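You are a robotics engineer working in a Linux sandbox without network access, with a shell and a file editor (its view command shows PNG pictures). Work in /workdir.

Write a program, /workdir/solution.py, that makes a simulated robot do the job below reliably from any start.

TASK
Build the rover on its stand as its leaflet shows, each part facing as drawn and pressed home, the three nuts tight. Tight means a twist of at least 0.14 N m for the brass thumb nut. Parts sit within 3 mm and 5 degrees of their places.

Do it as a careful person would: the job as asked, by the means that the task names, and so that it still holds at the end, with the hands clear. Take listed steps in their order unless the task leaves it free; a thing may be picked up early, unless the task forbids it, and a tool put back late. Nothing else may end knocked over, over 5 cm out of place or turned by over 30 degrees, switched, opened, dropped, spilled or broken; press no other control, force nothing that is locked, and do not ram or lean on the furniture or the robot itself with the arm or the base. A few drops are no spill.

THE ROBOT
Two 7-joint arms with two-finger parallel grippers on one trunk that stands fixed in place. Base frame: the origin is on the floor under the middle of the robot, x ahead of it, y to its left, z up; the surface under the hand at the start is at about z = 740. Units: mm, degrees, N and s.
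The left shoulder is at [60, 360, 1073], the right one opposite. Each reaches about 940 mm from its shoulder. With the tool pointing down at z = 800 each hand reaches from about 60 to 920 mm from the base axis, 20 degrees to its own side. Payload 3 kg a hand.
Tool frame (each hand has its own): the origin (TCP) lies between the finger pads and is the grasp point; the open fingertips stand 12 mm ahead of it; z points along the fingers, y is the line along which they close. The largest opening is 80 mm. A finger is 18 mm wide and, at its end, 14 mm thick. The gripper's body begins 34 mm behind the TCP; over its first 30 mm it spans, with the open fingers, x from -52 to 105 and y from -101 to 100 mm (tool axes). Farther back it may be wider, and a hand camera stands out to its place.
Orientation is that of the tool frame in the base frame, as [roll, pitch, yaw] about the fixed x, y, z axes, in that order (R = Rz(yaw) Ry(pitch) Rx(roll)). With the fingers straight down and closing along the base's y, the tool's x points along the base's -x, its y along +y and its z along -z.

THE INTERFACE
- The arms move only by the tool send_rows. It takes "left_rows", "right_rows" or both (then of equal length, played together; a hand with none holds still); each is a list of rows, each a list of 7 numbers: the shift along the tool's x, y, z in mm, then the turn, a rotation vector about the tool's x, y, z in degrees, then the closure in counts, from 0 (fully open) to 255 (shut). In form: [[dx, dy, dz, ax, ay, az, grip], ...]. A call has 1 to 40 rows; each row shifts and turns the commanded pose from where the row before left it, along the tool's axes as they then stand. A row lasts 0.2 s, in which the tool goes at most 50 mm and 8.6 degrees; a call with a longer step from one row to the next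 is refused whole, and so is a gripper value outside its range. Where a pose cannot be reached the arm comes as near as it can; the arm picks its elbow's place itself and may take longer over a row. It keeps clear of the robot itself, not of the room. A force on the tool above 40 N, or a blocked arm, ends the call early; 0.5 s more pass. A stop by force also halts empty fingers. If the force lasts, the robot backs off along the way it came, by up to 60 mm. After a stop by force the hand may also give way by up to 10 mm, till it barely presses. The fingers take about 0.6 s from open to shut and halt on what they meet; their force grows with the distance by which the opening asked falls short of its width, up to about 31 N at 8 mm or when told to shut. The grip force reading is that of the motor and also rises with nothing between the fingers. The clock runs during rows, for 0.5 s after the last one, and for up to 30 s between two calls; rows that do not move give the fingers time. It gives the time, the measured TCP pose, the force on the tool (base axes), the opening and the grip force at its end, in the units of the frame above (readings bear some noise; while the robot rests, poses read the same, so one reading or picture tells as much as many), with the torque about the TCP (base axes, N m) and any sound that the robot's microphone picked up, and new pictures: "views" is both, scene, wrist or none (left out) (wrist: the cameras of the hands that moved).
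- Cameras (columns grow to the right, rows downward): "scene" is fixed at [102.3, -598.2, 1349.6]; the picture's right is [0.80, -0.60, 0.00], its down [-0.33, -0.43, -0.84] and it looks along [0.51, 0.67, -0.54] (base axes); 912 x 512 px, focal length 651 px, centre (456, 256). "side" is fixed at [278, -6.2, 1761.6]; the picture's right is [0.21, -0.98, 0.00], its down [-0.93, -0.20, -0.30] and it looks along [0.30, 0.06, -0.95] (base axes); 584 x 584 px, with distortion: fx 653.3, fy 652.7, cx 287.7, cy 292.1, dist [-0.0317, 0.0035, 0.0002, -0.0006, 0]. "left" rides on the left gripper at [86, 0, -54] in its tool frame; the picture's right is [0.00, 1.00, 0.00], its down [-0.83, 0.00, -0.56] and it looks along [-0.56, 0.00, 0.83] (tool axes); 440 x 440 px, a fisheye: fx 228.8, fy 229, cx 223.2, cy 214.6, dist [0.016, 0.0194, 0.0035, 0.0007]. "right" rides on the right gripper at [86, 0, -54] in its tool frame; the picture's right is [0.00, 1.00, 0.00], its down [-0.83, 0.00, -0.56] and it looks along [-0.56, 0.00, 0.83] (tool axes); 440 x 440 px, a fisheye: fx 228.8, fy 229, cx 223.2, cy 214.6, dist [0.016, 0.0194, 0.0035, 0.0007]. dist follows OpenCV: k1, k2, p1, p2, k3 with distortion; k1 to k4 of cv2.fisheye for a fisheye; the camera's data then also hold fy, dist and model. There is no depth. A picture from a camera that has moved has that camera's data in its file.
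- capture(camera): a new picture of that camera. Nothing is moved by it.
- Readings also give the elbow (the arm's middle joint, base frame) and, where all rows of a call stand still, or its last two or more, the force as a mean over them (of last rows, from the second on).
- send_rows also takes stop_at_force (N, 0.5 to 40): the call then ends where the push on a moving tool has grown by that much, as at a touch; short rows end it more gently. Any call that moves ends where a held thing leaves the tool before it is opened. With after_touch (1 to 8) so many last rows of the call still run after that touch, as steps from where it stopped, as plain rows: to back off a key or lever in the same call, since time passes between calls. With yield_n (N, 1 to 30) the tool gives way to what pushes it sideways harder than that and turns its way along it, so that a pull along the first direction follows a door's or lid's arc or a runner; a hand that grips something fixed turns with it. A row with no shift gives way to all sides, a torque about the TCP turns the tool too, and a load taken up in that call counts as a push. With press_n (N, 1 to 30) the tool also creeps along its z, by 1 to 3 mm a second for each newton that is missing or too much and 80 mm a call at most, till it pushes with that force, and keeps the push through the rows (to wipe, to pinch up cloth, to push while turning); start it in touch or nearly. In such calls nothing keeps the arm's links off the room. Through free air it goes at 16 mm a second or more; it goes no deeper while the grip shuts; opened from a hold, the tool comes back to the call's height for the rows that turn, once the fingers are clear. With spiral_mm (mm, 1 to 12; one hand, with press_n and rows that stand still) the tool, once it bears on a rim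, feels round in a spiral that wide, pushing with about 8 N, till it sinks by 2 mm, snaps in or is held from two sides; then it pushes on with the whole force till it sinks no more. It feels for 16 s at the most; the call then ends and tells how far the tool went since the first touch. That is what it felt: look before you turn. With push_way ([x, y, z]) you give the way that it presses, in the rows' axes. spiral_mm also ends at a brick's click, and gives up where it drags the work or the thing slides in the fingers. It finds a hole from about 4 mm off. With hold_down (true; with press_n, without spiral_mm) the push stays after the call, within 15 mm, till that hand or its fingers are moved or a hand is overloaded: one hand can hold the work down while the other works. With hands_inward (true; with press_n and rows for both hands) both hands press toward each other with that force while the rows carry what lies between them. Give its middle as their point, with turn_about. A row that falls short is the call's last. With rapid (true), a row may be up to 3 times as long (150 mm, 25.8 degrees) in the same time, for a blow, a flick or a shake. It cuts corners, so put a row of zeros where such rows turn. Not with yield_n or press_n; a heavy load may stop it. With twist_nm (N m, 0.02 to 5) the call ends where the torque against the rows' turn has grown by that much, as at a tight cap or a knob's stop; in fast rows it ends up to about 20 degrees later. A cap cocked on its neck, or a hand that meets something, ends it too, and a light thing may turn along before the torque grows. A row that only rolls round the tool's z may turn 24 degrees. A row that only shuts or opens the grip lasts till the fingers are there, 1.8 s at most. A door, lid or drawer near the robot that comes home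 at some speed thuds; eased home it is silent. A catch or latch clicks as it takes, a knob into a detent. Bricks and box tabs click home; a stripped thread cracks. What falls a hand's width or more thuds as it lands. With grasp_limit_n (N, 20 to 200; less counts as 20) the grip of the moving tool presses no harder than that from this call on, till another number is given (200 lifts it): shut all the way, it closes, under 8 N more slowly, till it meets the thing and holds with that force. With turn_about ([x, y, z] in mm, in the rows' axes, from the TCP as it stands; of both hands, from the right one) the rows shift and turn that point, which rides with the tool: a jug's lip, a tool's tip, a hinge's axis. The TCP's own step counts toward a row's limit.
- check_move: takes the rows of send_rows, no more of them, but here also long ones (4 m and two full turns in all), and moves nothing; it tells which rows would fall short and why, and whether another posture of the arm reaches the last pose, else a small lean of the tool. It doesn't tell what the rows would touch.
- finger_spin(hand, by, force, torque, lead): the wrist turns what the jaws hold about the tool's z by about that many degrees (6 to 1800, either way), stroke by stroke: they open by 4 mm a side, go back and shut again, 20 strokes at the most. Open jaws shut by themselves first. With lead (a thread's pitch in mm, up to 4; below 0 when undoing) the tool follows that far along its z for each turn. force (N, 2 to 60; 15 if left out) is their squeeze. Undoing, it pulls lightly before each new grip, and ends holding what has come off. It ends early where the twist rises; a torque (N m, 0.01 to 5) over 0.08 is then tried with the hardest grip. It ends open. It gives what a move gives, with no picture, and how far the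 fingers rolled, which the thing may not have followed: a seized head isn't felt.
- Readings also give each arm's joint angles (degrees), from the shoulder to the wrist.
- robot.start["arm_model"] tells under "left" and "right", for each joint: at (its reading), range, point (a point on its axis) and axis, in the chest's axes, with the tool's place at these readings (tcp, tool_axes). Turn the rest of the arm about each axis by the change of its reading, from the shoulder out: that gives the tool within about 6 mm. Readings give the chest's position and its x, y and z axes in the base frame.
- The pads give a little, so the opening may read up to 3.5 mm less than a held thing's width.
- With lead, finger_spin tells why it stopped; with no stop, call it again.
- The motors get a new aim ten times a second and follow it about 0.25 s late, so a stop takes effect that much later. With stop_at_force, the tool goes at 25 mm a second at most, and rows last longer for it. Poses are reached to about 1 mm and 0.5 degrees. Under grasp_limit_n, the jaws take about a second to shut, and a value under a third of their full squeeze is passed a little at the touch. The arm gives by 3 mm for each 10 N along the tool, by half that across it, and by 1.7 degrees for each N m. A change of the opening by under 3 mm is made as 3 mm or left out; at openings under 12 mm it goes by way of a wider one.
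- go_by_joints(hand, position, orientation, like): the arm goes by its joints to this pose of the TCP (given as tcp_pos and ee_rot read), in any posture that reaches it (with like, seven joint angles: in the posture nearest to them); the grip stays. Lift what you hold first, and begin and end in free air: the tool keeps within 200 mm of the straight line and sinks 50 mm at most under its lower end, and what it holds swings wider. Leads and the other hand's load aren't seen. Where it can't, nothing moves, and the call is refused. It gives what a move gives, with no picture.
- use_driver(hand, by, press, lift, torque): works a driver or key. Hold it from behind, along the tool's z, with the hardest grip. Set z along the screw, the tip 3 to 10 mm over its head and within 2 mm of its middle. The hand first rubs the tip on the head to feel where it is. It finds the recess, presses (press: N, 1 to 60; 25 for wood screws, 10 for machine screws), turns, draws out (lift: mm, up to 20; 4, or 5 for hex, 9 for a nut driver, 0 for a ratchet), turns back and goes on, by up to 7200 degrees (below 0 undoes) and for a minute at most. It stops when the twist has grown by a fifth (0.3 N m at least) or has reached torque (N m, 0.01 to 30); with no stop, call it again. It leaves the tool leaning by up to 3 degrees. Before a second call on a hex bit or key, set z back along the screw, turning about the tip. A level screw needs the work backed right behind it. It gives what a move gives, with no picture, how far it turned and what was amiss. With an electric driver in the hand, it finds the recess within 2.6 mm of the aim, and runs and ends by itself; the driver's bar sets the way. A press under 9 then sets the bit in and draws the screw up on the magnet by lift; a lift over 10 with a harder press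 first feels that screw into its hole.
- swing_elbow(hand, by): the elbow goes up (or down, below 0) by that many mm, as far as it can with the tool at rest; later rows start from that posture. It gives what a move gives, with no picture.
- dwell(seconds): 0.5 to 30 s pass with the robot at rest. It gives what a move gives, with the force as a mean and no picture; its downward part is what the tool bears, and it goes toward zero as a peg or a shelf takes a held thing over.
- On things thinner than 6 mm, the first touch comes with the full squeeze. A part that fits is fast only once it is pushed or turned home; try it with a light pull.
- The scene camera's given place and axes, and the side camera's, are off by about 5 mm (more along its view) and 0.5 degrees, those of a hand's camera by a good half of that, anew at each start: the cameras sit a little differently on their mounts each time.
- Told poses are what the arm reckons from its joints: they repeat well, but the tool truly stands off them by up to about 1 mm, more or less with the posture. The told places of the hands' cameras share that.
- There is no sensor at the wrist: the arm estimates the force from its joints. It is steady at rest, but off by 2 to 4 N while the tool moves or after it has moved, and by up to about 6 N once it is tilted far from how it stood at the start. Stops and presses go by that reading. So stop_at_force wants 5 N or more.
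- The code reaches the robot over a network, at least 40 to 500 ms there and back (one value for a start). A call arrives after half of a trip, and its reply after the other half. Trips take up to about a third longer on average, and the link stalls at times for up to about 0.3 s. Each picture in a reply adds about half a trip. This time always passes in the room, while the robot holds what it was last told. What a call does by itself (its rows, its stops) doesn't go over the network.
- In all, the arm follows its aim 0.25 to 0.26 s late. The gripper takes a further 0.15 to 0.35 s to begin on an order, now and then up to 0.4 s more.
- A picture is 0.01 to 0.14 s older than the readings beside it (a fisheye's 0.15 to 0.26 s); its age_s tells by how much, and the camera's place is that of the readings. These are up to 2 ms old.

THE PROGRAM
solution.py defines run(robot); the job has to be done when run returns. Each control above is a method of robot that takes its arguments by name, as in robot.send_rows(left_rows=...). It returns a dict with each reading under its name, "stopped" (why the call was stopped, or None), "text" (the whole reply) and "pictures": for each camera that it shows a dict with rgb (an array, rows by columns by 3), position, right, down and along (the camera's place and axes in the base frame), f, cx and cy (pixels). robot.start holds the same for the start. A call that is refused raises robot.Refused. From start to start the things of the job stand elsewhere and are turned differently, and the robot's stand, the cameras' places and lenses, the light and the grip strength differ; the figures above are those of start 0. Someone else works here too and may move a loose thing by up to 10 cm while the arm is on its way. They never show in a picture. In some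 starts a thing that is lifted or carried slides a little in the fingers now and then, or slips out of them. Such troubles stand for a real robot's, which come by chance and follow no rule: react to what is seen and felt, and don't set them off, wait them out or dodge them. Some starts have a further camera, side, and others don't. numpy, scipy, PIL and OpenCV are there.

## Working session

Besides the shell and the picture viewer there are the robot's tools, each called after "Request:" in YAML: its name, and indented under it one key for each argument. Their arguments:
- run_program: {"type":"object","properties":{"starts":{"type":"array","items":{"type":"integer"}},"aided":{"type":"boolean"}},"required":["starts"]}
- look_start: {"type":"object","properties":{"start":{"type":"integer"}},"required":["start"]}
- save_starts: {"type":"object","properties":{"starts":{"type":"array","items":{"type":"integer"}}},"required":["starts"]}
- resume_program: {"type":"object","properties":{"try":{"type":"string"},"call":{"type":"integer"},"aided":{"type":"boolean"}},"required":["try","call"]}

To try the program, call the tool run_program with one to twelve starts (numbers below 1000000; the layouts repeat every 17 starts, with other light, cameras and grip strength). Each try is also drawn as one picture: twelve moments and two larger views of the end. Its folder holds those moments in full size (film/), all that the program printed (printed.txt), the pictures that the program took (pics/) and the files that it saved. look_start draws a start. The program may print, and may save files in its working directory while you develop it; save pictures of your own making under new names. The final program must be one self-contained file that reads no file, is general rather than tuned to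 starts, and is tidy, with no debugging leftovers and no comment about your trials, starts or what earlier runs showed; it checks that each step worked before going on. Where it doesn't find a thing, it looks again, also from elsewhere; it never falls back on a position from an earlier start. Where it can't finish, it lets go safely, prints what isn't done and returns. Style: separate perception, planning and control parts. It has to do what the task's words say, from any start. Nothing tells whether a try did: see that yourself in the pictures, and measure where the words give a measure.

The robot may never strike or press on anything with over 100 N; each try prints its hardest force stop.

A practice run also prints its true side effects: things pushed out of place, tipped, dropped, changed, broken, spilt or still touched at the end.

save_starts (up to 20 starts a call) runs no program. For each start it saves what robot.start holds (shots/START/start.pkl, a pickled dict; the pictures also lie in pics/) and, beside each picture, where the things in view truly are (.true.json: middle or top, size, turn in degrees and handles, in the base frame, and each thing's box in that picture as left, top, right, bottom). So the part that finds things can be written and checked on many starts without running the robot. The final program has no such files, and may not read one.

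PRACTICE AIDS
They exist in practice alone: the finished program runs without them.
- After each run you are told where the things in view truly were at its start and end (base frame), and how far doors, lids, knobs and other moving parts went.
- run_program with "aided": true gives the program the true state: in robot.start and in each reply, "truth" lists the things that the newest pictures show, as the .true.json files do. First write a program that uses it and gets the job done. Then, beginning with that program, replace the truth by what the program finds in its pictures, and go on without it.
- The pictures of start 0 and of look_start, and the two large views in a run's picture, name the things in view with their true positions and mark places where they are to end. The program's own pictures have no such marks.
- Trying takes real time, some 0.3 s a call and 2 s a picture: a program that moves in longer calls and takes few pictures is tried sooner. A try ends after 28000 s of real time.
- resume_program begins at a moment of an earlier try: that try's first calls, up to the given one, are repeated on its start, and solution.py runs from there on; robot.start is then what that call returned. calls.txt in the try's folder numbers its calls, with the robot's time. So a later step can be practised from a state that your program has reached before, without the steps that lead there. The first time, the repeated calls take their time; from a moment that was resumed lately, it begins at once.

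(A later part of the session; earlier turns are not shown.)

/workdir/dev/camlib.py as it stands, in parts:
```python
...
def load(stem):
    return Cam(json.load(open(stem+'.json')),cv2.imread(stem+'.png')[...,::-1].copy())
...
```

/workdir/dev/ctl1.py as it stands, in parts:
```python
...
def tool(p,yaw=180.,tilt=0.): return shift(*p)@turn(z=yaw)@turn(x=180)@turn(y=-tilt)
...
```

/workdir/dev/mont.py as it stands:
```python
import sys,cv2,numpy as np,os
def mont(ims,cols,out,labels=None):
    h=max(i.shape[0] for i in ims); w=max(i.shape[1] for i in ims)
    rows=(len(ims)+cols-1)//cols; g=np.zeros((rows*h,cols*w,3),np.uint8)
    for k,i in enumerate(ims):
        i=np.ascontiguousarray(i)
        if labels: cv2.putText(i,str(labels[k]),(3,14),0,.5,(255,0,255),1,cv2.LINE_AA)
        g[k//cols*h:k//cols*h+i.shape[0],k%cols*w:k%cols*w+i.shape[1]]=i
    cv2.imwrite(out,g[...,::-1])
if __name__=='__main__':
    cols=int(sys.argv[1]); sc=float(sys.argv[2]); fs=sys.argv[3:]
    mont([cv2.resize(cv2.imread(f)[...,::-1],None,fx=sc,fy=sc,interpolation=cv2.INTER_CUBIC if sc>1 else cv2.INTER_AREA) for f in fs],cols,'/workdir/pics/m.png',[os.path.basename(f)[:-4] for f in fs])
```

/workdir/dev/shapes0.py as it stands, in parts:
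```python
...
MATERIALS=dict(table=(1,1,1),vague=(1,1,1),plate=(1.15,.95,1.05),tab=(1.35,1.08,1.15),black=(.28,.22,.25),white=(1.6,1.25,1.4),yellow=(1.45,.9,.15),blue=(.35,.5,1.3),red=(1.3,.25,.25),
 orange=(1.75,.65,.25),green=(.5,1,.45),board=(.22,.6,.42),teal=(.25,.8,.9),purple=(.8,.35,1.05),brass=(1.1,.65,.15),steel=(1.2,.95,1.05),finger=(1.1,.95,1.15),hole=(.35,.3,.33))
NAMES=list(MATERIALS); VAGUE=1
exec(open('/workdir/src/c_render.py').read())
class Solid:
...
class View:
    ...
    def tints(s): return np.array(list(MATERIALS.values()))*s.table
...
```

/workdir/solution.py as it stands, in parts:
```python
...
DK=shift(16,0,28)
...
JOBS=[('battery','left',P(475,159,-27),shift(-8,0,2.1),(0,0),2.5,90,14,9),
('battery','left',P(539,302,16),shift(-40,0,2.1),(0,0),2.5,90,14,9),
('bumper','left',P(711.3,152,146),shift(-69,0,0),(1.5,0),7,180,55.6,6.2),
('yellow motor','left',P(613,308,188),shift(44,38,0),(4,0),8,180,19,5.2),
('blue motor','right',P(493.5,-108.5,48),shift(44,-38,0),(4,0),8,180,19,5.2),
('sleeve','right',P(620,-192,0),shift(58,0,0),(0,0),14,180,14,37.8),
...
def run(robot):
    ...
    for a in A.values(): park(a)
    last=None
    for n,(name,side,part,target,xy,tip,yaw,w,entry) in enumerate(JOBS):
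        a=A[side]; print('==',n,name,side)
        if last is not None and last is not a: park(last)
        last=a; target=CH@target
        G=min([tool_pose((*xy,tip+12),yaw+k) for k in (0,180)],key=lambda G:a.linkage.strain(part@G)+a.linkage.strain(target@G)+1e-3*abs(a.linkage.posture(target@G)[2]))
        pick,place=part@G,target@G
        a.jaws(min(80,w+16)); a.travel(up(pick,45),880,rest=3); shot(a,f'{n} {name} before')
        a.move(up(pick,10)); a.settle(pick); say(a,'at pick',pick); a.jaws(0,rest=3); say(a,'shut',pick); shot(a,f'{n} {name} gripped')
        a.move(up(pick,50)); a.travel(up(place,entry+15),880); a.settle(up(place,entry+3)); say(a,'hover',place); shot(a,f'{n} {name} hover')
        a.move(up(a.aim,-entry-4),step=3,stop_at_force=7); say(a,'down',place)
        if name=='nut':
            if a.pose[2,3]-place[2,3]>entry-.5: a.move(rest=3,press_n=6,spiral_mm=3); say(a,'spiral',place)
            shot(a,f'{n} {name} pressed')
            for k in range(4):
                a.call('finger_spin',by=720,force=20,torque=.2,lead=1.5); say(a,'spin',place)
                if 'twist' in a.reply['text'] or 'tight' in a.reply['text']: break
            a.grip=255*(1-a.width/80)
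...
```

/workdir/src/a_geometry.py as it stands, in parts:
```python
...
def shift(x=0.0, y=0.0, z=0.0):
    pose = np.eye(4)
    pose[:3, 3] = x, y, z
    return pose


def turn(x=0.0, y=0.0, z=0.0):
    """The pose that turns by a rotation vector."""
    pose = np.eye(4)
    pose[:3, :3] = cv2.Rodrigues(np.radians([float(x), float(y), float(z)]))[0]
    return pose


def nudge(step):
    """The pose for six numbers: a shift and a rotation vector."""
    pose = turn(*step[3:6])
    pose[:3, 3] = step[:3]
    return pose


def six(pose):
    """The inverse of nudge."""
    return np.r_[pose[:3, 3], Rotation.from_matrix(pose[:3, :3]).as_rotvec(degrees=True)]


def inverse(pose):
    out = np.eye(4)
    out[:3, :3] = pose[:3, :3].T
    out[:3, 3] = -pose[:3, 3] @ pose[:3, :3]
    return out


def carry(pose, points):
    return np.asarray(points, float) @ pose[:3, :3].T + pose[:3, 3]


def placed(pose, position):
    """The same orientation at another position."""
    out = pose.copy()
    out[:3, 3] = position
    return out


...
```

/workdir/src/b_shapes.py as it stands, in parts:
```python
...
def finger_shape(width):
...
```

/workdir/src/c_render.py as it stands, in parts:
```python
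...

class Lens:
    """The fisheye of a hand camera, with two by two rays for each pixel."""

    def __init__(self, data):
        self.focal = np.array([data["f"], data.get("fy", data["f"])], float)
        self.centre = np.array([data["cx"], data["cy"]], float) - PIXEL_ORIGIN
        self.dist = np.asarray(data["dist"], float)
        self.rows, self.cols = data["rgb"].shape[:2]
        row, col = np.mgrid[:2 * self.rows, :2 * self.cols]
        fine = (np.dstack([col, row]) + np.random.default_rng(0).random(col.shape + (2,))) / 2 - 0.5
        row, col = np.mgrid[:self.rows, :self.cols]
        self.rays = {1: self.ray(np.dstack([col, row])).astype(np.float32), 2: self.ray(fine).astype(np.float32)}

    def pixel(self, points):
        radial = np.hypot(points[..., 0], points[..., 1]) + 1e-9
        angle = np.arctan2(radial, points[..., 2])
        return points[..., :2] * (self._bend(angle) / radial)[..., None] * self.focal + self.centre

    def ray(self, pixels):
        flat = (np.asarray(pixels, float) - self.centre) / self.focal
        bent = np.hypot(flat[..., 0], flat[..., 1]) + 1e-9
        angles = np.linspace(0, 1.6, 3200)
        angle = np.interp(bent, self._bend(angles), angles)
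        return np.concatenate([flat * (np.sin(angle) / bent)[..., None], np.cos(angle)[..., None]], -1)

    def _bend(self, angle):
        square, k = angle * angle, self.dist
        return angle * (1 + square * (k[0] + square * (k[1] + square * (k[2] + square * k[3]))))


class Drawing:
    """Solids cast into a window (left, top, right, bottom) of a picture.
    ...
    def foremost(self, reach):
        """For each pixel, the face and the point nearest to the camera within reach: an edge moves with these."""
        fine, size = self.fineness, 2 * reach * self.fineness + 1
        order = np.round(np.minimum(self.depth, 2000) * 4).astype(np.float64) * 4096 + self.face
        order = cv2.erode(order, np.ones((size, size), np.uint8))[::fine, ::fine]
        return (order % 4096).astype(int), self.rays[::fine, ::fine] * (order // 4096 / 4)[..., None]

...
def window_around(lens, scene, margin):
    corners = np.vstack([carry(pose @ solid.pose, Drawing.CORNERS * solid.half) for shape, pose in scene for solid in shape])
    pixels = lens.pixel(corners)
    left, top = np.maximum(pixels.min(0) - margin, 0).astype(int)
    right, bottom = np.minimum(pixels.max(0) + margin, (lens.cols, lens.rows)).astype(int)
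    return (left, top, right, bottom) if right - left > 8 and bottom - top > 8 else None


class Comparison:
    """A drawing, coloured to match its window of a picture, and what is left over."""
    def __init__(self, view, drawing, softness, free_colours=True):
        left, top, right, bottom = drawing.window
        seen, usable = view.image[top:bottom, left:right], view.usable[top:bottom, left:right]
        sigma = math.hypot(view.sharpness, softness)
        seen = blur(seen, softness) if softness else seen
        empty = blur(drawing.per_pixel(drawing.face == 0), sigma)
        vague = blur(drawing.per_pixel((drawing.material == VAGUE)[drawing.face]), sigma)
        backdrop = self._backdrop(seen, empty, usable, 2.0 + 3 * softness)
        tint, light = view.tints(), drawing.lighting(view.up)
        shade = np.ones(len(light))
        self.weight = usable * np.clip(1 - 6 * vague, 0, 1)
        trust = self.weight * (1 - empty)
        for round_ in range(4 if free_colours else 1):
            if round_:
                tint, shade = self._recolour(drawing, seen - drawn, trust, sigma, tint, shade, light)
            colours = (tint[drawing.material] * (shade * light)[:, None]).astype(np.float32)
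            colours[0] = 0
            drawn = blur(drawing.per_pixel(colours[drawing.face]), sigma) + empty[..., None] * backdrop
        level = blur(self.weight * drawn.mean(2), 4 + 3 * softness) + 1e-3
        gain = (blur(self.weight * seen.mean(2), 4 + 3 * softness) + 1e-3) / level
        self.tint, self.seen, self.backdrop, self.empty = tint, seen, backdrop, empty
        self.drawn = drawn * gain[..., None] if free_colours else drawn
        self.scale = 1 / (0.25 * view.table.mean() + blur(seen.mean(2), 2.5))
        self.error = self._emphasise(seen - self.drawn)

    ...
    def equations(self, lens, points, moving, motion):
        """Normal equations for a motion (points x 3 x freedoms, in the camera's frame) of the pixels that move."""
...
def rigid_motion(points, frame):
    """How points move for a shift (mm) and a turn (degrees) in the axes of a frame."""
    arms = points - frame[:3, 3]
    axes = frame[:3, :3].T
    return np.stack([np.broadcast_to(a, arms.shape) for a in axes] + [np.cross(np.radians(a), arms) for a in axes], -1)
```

View /workdir/pics/m.png

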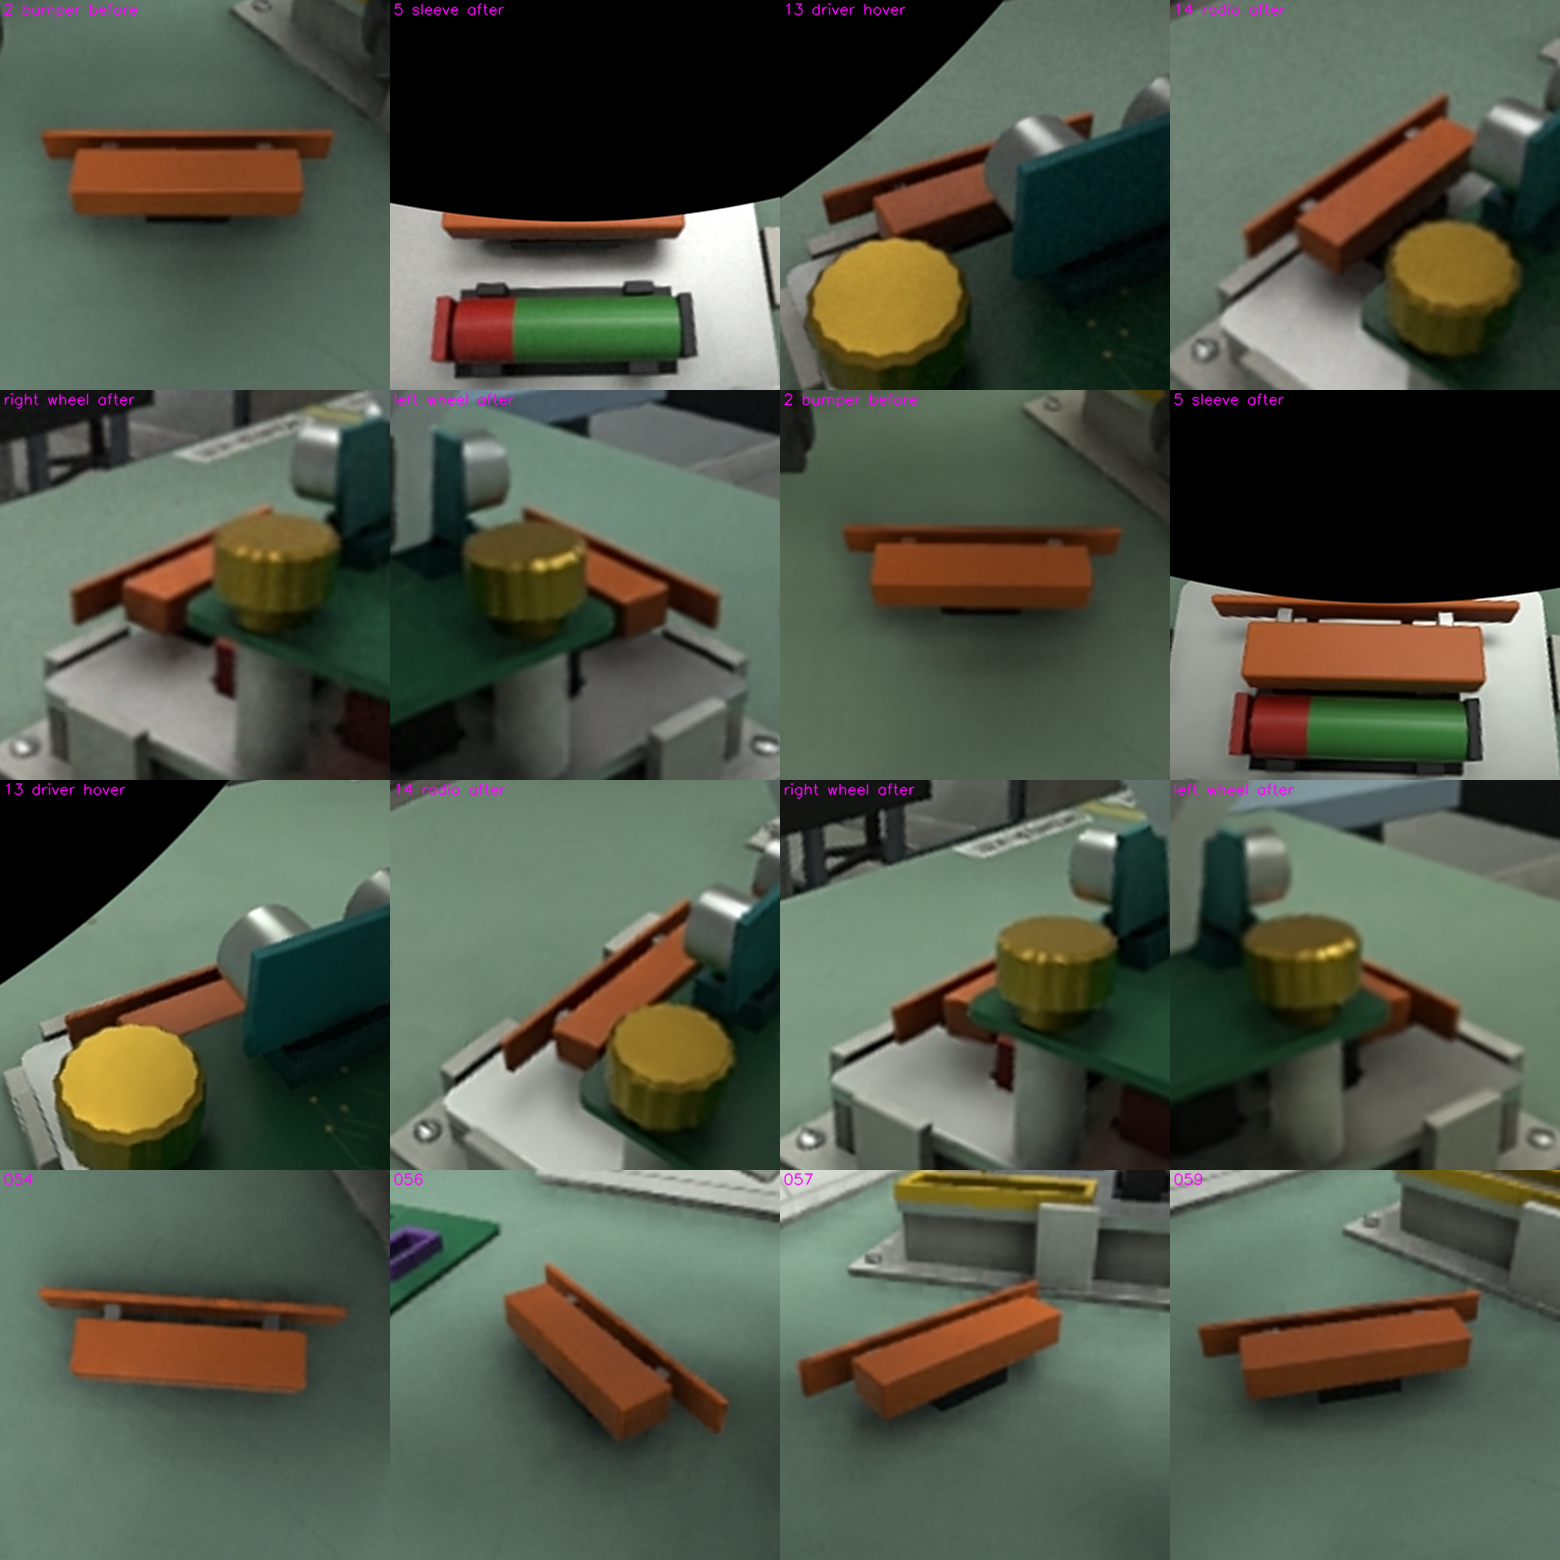

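```bash
cd /workdir && python - <<'E'
s=open('src/c_render.py').read()
s=s.replace(" - PIXEL_ORIGIN","").replace("view.table","view.bench").replace("view.tints()","view.tints").replace("view.sharpness","SHARPNESS")
s=s.replace('''class Lens:''','''FAR = 1e4
SHARPNESS = 0.8


class Lens:''',1)
open('src/c_render.py','w').write(s)
# keep the old renderer for the old dev fitters
import subprocess
d=open('dev/shapes0.py').read()
d=d.replace("exec(open('/workdir/src/c_render.py').read())","exec(open('/workdir/src/c_render.py').read().replace('view.bench','view.table').replace('view.tints','view.tints()'))")
open('dev/shapes0.py','w').write(d)
E
cat > src/d_fit.py <<'E'


class Camera:
    """A hand camera, with what has been learned about its mount and about the colour of the bench in it."""

    def __init__(self, data):
        self.lens = Lens(data)
        self.mount = np.zeros(6)
        self.bench = None

    def bench_colour(self, image):
        pixels = image[:280:3, 30:-30:3].reshape(-1, 3)
        pixels = pixels[pixels[:, 1] > 35]
        hues = np.log((pixels[:, ::2] + 1) / (pixels[:, 1:2] + 1))
        if self.bench is None:
            near = (hues[:, 0] < -0.06) & (hues[:, 0] > -0.5) & (hues[:, 1] < 0.0) & (hues[:, 1] > -0.35)
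            self.bench = np.median(pixels[near], 0) if near.any() else np.array([100.0, 125.0, 108.0])
        hue = np.log(self.bench[::2] / self.bench[1])
        for _ in range(3):
            near = np.linalg.norm(hues - hue, axis=1) < 0.07
            if near.sum() < 300:
                return self.bench
            hue = np.median(hues[near], 0)
        return np.exp([hue[0], 0, hue[1]]) * np.percentile(pixels[near, 1], 60)


class View:
    """A picture of a hand camera, with the hand that took it."""

    def __init__(self, camera, data, tool, width):
        self.camera, self.lens, self.tool, self.width = camera, camera.lens, tool.copy(), width
        self.image = data["rgb"].astype(np.float32)
        self.told = shift(*data["position"])
        self.told[:3, :3] = Rotation.from_matrix(np.array([data["right"], data["down"], data["along"]]).T).as_matrix()
        self.up = self.told[2, :3]
        self.bench = camera.bench_colour(self.image)
        self.tints = np.array(list(COLOURS.values())) * self.bench
        rays = self.lens.rays[1]
        in_tool = rays @ (tool[:3, :3].T @ self.told[:3, :3]).T.astype(np.float32)
        under_palm = (in_tool[..., 0] < 0) & (in_tool[..., 2] < -0.4 * in_tool[..., 0])
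        self.usable = ((rays[..., 2] > 0.53) & ~under_palm).astype(np.float32)

    @property
    def pose(self):
        return self.told @ nudge(self.camera.mount)

    @property
    def fingers(self):
        return finger_shape(self.width), self.tool

    def pixel(self, points):
        return self.lens.pixel(carry(inverse(self.pose), points))

    def sees(self, point):
        col, row = np.round(self.pixel(point)).astype(int)
        return 8 <= col < self.lens.cols - 8 and 8 <= row < self.lens.rows - 8 and self.usable[row, col] > 0

    def on_level(self, pixels, height):
        """Where the rays of some pixels meet a level plane."""
        pose = self.pose
        rays = self.lens.ray(pixels) @ pose[:3, :3].T
        return pose[:3, 3] + rays * ((height - pose[2, 3]) / np.minimum(rays[..., 2:], -1e-3))

    def in_camera(self, scene):
        back = inverse(self.pose)
        return [(shape, back @ pose) for shape, pose in scene]


class Body:
    """A shape whose pose is to be fitted.  spread tells how far it may be off, in the axes of frame."""

    def __init__(self, shape, pose, spread, frame=None):
        self.shape, self.pose, self.spread = shape, pose, np.maximum(spread, 1e-3)
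        self.frame = pose if frame is None else frame
        self.in_frame = inverse(self.frame) @ pose
        self.step = np.zeros(6)


def refine(views, bodies, others=(), levels=(2, 1, 0.5, 0, 0), focus=None, mounts=False):
    """Move the bodies, and with mounts the cameras, till their drawings match the views."""
    cameras = list({id(view.camera): view.camera for view in views}.values()) if mounts else []
    spread = [body.spread for body in bodies] + [(3, 3, 3, 0.4, 0.4, 0.4)] * len(cameras)
    spread = np.concatenate(spread + [(0.25, 0.25, 0.25, 0.08, 0.08, 0.08) if len(views) > 1 else (1e-3,) * 6] * len(views))
    state = np.concatenate([body.step for body in bodies] + [camera.mount for camera in cameras] + [np.zeros(6 * len(views))])
    blocks = state.reshape(-1, 6)
    for softness in levels:
        normal, pull = np.diag(spread ** -2.0), -state / spread ** 2
        for number, view in enumerate(views, len(bodies) + len(cameras)):
            back = inverse(view.pose @ nudge(blocks[number]))
            scene = [(shape, back @ pose) for shape, pose in [(body.shape, body.pose) for body in bodies] + [view.fingers, *others]]
            window = window_around(view.lens, view.in_camera(focus) if focus else scene[:len(bodies)], 8 + 3 * int(softness))
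            if window is None:
                continue
            drawing = Drawing(view.lens, scene, window, 1 if softness >= 1 else 2)
            comparison = Comparison(view, drawing, softness)
            face, points = drawing.foremost(2 + int(1.5 * softness))
            for index, body in enumerate(bodies):
                moving = (drawing.owner[face] == index) & (comparison.weight > 0)
                if moving.sum() < 20:
                    continue
                frame = back @ body.frame @ shift(*body.step[:3])
                motion = np.dstack([rigid_motion(points[moving], frame), -rigid_motion(points[moving], np.eye(4))])
                square, push = comparison.equations(view.lens, points, moving, motion)
                spreading = np.zeros((12, len(state)))
                spreading[:6, 6 * index:6 * index + 6] = spreading[6:, 6 * number:6 * number + 6] = np.eye(6)
                if mounts:
                    first = 6 * (len(bodies) + cameras.index(view.camera))
                    spreading[6:, first:first + 6] = np.eye(6)
                normal += spreading.T @ square @ spreading / 0.2 ** 2
                pull += spreading.T @ push / 0.2 ** 2
        state += np.linalg.solve(normal, pull) * 1.35
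        for body, step in zip(bodies, blocks):
            body.step, body.pose = step.copy(), body.frame @ nudge(step) @ body.in_frame
        for camera, mount in zip(cameras, blocks[len(bodies):]):
            camera.mount = mount.copy()
    return bodies[0].pose


def merged(scene):
    """Several shapes at their poses as one shape."""
    return [Solid(MATERIALS[solid.material], pose @ solid.pose, solid.half, solid.round) for shape, pose in scene for solid in shape]
E
cat > dev/lib.py <<'E'
import sys,glob,pickle,time,re,json
sys.path.insert(0,'/workdir/dev')
for f in sorted(glob.glob('/workdir/src/[a-f]_*.py')): exec(compile(open(f).read(),f,'exec'))
from mont import mont
np.set_printoptions(suppress=True,linewidth=200,precision=2)
def load7(run):
    L=pickle.load(open(f'/workdir/runs/{run}/log.pkl','rb')); cams={}
    V={}
    for e in L:
        if e['side'] not in cams: cams[e['side']]=Camera(e['pic'])
        v=View(cams[e['side']],e['pic'],e['pose'],e['width']); v.side=e['side']; V[e['label']]=v
    return V,cams
def pair(v,scene,focus=None,size=390):
    sc=v.in_camera(list(scene)+[v.fingers]); win=window_around(v.lens,v.in_camera(focus) if focus else sc[:1],12)
    cp=Comparison(v,Drawing(v.lens,sc,win,2),0); k=size/max(cp.seen.shape[:2])
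    return [cv2.resize((im*140/v.bench[1]).clip(0,255).astype(np.uint8),None,fx=k,fy=k,interpolation=cv2.INTER_CUBIC) for im in (cp.seen,cp.drawn*(.4+.6*cp.weight[...,None]))]
E
cat > /tmp/t.py <<'E'
exec(open('/workdir/dev/lib.py').read())
V,cams=load7('007_start0')
cams['left'].mount=np.array([-1.5,-1.4,0.8,-.15,-.15,-.03]); cams['right'].mount=np.array([4.5,-2.6,0.8,.02,.25,-.11])
CH=shift(680.8,30.05,770); DK=shift(16,0,28)
seat=[('battery',shift(-8,0,2.1)),('battery',shift(-40,0,2.1)),('bumper',shift(-72,0,3)),('yellow motor',shift(44,38,0)),('blue motor',shift(44,-38,0)),('sleeve',shift(58,0,0)),('sleeve',shift(-24,-41,0)),('sleeve',shift(-24,41,0)),('deck',DK),('nut',shift(58,0,30.5)),('nut',shift(-24,-41,30.5)),('nut',shift(-24,41,30.5)),('sensor',DK@shift(-45,0,4)),('driver',DK@shift(12,33,3)),('radio',DK@shift(12,-33,3)),('wheel',shift(64,-63,11)),('wheel',shift(64,63,11)@turn(z=180))]
ims=[]
def go(n,labels):
    vs=[V[k] for k in labels]; B=[Body(SHAPES['chassis'],CH,(1,1,.5,.1,.1,1))]+[Body(SHAPES[k],CH@p,(3,3,3,2,2,2)) for k,p in seat[:n]]
    t=time.time(); refine(vs,B,levels=(3,2,2,1,1,0,0,0,0)); print('time',time.time()-t, six(B[0].pose))
    for (k,_),b in zip(seat,B[1:]): print('  ',k,six(inverse(B[0].pose)@b.pose))
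    sc=[(b.shape,b.pose) for b in B]
    for v in vs[:2]: ims.extend(pair(v,sc))
go(5,['4 blue motor after'])
go(8,['7 sleeve after'])
go(15,['14 radio after','left wheel before','right wheel before'])
mont(ims,4,'/workdir/pics/m.png')
E
python /tmp/t.py
```

```text
time 1.1980326175689697 [680.91  30.05 770.     0.05   0.15   0.57]
   battery [-8.47 -0.06  2.67  0.36  3.53  0.  ]
   battery [-39.77  -0.06   1.92   0.27  -1.11  -0.31]
   bumper [-67.76  -0.75   1.54  -2.78  -0.25  -0.12]
   yellow motor [46.48 40.15 -3.43 -0.54 -0.94 -0.64]
   blue motor [ 45.33 -39.44  -2.69  -4.06  -0.39  -0.97]
time 0.6306493282318115 [680.86  30.03 770.05  -0.02  -0.04   0.23]
   battery [-7.75 -0.09  2.16 -0.48  0.68 -0.12]
   battery [-39.97  -0.11   1.99   0.13   3.31   0.21]
   bumper [-67.87   0.15   0.53   1.01  -0.47  -0.42]
   yellow motor [47.18 38.22 -4.01  0.22 -1.22 -0.07]
   blue motor [ 48.58 -40.42  -5.03  -0.5   -0.92  -0.31]
   sleeve [57.71  0.22  0.   -0.51  0.14 -0.33]
   sleeve [-24.18 -40.38  -0.24   0.15  -0.1   -0.26]
   sleeve [-25.83  41.73  -0.21   0.3   -0.74  -0.28]
time 1.7433316707611084 [680.1   30.61 769.9    0.07   0.04   0.01]
   battery [-7.37 -0.45  1.87 -0.13  0.07  0.04]
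   battery [-39.59  -0.58   1.95  -0.53  -0.12   1.35]
   bumper [-68.06  -1.06   0.74  -0.09   0.76  -0.3 ]
   yellow motor [44.63 36.3  -0.99  0.95  0.46 -1.55]
   blue motor [ 45.25 -38.3   -0.35   2.02  -3.97  -0.35]
   sleeve [58.7  -0.57  0.14 -0.07 -0.04 -0.01]
   sleeve [-22.9  -41.56  -5.19  -1.32   0.01   0.19]
   sleeve [-22.92  39.42  -0.6    0.51  -0.85   0.2 ]
   deck [16.99 -0.46 28.39  0.62 -0.08 -0.26]
   nut [60.45 -0.21 30.84  0.28 -5.7   2.4 ]
   nut [-23.83 -41.41  30.    -1.24   0.3   -2.86]
   nut [-23.89  39.85  30.01  -1.54  -0.41   0.62]
   sensor [-28.1   -0.67  33.27  -0.1   -1.03   1.4 ]
   driver [28.63 32.62 31.71  1.08 -0.08  0.39]
   radio [ 29.11 -33.65  32.22   0.87  -0.22  -0.02]
```

View /workdir/pics/m.png

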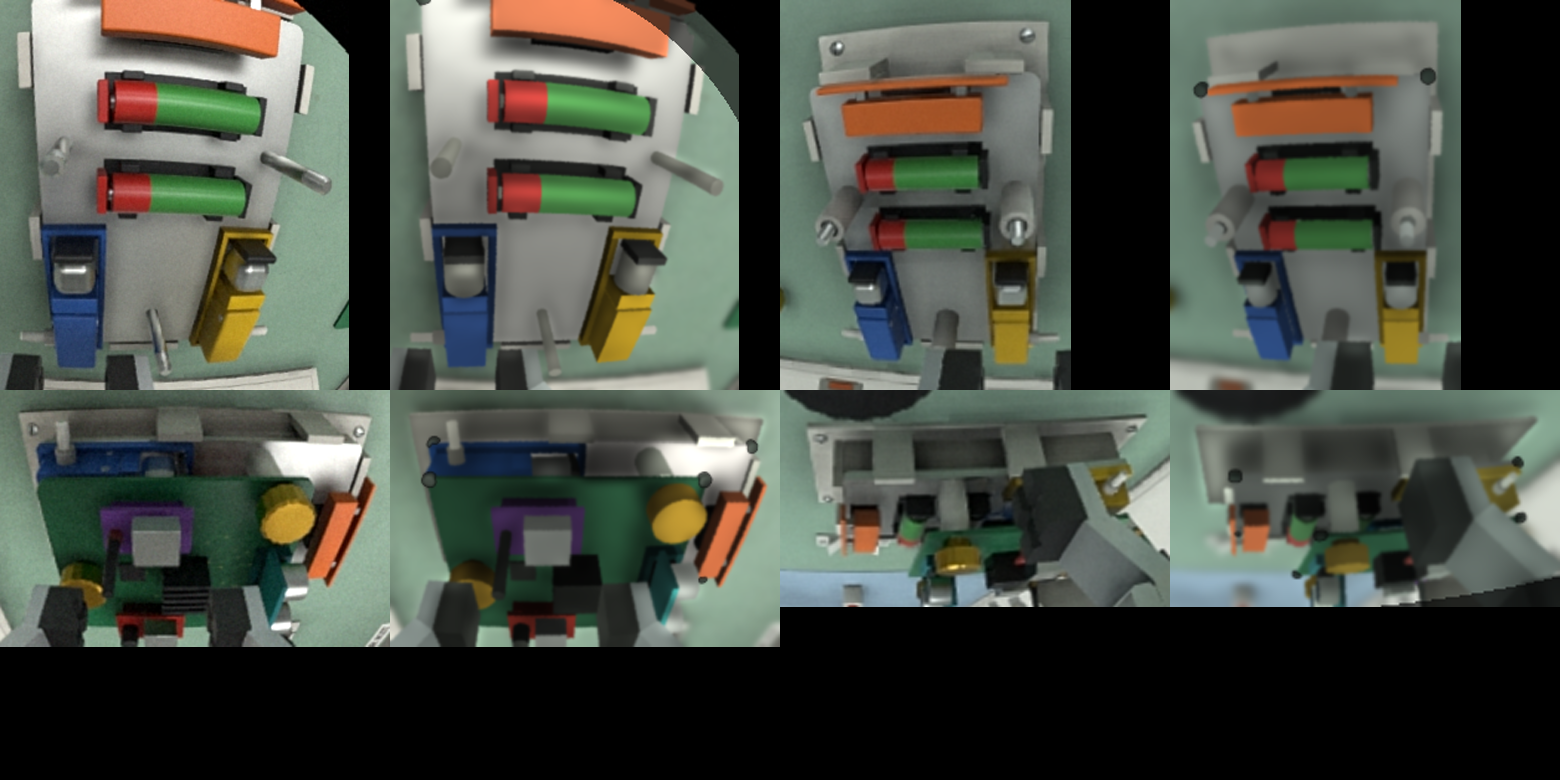

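```bash
cd /workdir && python - <<'E'
s=open('src/d_fit.py').read()
s=s.replace('''                motion = np.dstack([rigid_motion(points[moving], frame), -rigid_motion(points[moving], np.eye(4))])
                square, push = comparison.equations(view.lens, points, moving, motion)
''','''                square, push = body_equations(view, comparison, points, moving, frame)
''').replace("spreading / 0.2 ** 2","spreading").replace("push / 0.2 ** 2","push")
s=s.replace('''def refine(''','''def body_equations(view, comparison, points, moving, frame):
    """Normal equations for a body and for the camera.  The body's size in the picture tells little of its distance."""
    seen = points[moving]
    receding = np.broadcast_to(seen.mean(0) * 2 / math.sqrt(len(seen)), seen.shape)[..., None]
    motion = np.dstack([rigid_motion(seen, frame), -rigid_motion(seen, np.eye(4)), receding])
    square, push = (term / 0.2 ** 2 for term in comparison.equations(view.lens, points, moving, motion))
    share = square[:12, 12] / (square[12, 12] + 1)
    return square[:12, :12] - np.outer(share, square[12, :12]), push[:12] - share * push[12]


def refine(''')
open('src/d_fit.py','w').write(s)
E
cat > /tmp/t.py <<'E'
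exec(open('/workdir/dev/lib.py').read())
V,cams=load7('007_start0')
cams['left'].mount=np.array([-1.5,-1.4,0.8,-.15,-.15,-.03]); cams['right'].mount=np.array([4.5,-2.6,0.8,.02,.25,-.11])
src=open('/workdir/runs/007_start0/solution.py').read(); exec(src[src.index('CH='):src.index('def run')])
ims=[]
for n,(name,side,part,target,xy,tip,yaw,w,entry) in enumerate(JOBS):
    v=V[f'{n} {name} before']; b=Body(SHAPES[name],part,(4,4,0,0,0,8)); refine([v],[b],levels=(4,3,2,1,1,0,0,0)); P1=b.pose
    g=V[f'{n} {name} gripped']; b=Body(SHAPES[name],P1,(2,2,0,0,0,3)); refine([g],[b],levels=(2,1,1,0,0,0)); H=inverse(g.tool)@b.pose
    h=V[f'{n} {name} hover']; b=Body(SHAPES[name],h.tool@H,(1,.3,2,.5,4,.5),h.tool@shift(0,0,3)); 
    t=time.time();refine([h],[b],[(SHAPES['chassis'],CH)],levels=(2,1,1,0,0,0)); t=time.time()-t
    print(f'{name:13s}','before',six(inverse(part)@P1)[[0,1,5]],'grip',six(inverse(P1)@g.tool@H)[[0,1,5]],'y in tool',H[1,3].round(2),'hover',b.step,round(t,2))
    if n in(0,2,3,4,5,8,9,12): ims+=pair(h,[(b.shape,b.pose),(SHAPES['chassis'],CH)])
mont(ims,4,'/workdir/pics/m.png')
E
python /tmp/t.py
```

```text
battery       before [0.02 0.42 0.33] grip [ 0.53 -0.15 -0.4 ] y in tool 0.33 hover [ 0.04 -0.05  0.03 -0.36  0.19 -0.21] 0.06
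battery       before [ 0.7   0.26 -0.07] grip [0.2  0.21 0.3 ] y in tool 0.75 hover [ 0.01 -0.23  0.03 -0.44  0.2   0.09] 0.07
bumper        before [-0.79  0.03 -0.57] grip [-0.32  0.85 -0.48] y in tool -1.62 hover [ 0.22 -0.16  0.69 -0.39 -1.12 -0.71] 0.09
yellow motor  before [-0.56  0.02  0.33] grip [-0.75 -0.34 -0.22] y in tool -0.3 hover [ 0.12  0.72 -0.25  0.06  0.51 -0.31] 0.1
blue motor    before [-0.74 -0.05 -0.1 ] grip [-1.1   0.18 -0.55] y in tool -0.66 hover [-0.51  0.71  0.14  0.56  0.2  -0.26] 0.11
sleeve        before [-0.63  0.1   3.42] grip [1.19 0.45 0.44] y in tool 0.81 hover [0.02 0.06 0.45 0.37 1.53 0.01] 0.05
sleeve        before [ 0.41  0.02 -8.58] grip [ 0.05  0.56 -0.94] y in tool 0.91 hover [ 0.14 -0.41 -0.4   0.42 -0.74  0.22] 0.05
sleeve        before [-0.07 -0.05  1.23] grip [0.27 0.68 0.45] y in tool 0.48 hover [-0.04 -0.09 -0.33  0.04 -2.59  0.01] 0.06
deck          before [ 1.14 -0.48 -0.09] grip [0.32 0.56 0.14] y in tool 0.26 hover [ 0.36  0.24 -0.47 -0.   -0.17 -0.02] 0.36
nut           before [0.47 0.15 1.4 ] grip [0.23 0.82 1.64] y in tool -0.0 hover [ 0.06 -0.31  0.12  0.19 -2.06 -0.06] 0.05
nut           before [ 0.63 -0.12  1.5 ] grip [ 0.78  0.88 -0.15] y in tool 0.37 hover [ 0.22 -0.4   0.2   0.18 -1.01 -0.23] 0.05
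nut           before [0.23 0.12 2.93] grip [-0.01  0.06  1.68] y in tool 0.11 hover [ 0.01 -0.05  0.26  0.35 -1.72 -0.03] 0.05
sensor        before [ 0.95 -0.36  0.43] grip [-0.06  0.54 -0.15] y in tool 0.53 hover [-0.08 -0.4  -0.13  0.01 -0.67 -0.02] 0.09
driver        before [0.42 0.15 0.65] grip [ 0.25  0.6  -0.8 ] y in tool -0.69 hover [ 0.05  0.09 -0.05  0.28  0.68  0.11] 0.06
radio         before [-1.2   1.46 -0.5 ] grip [0.23 0.78 0.87] y in tool 1.08 hover [ 1.34 -1.53  1.37 -1.25  9.9   0.32] 0.08
```

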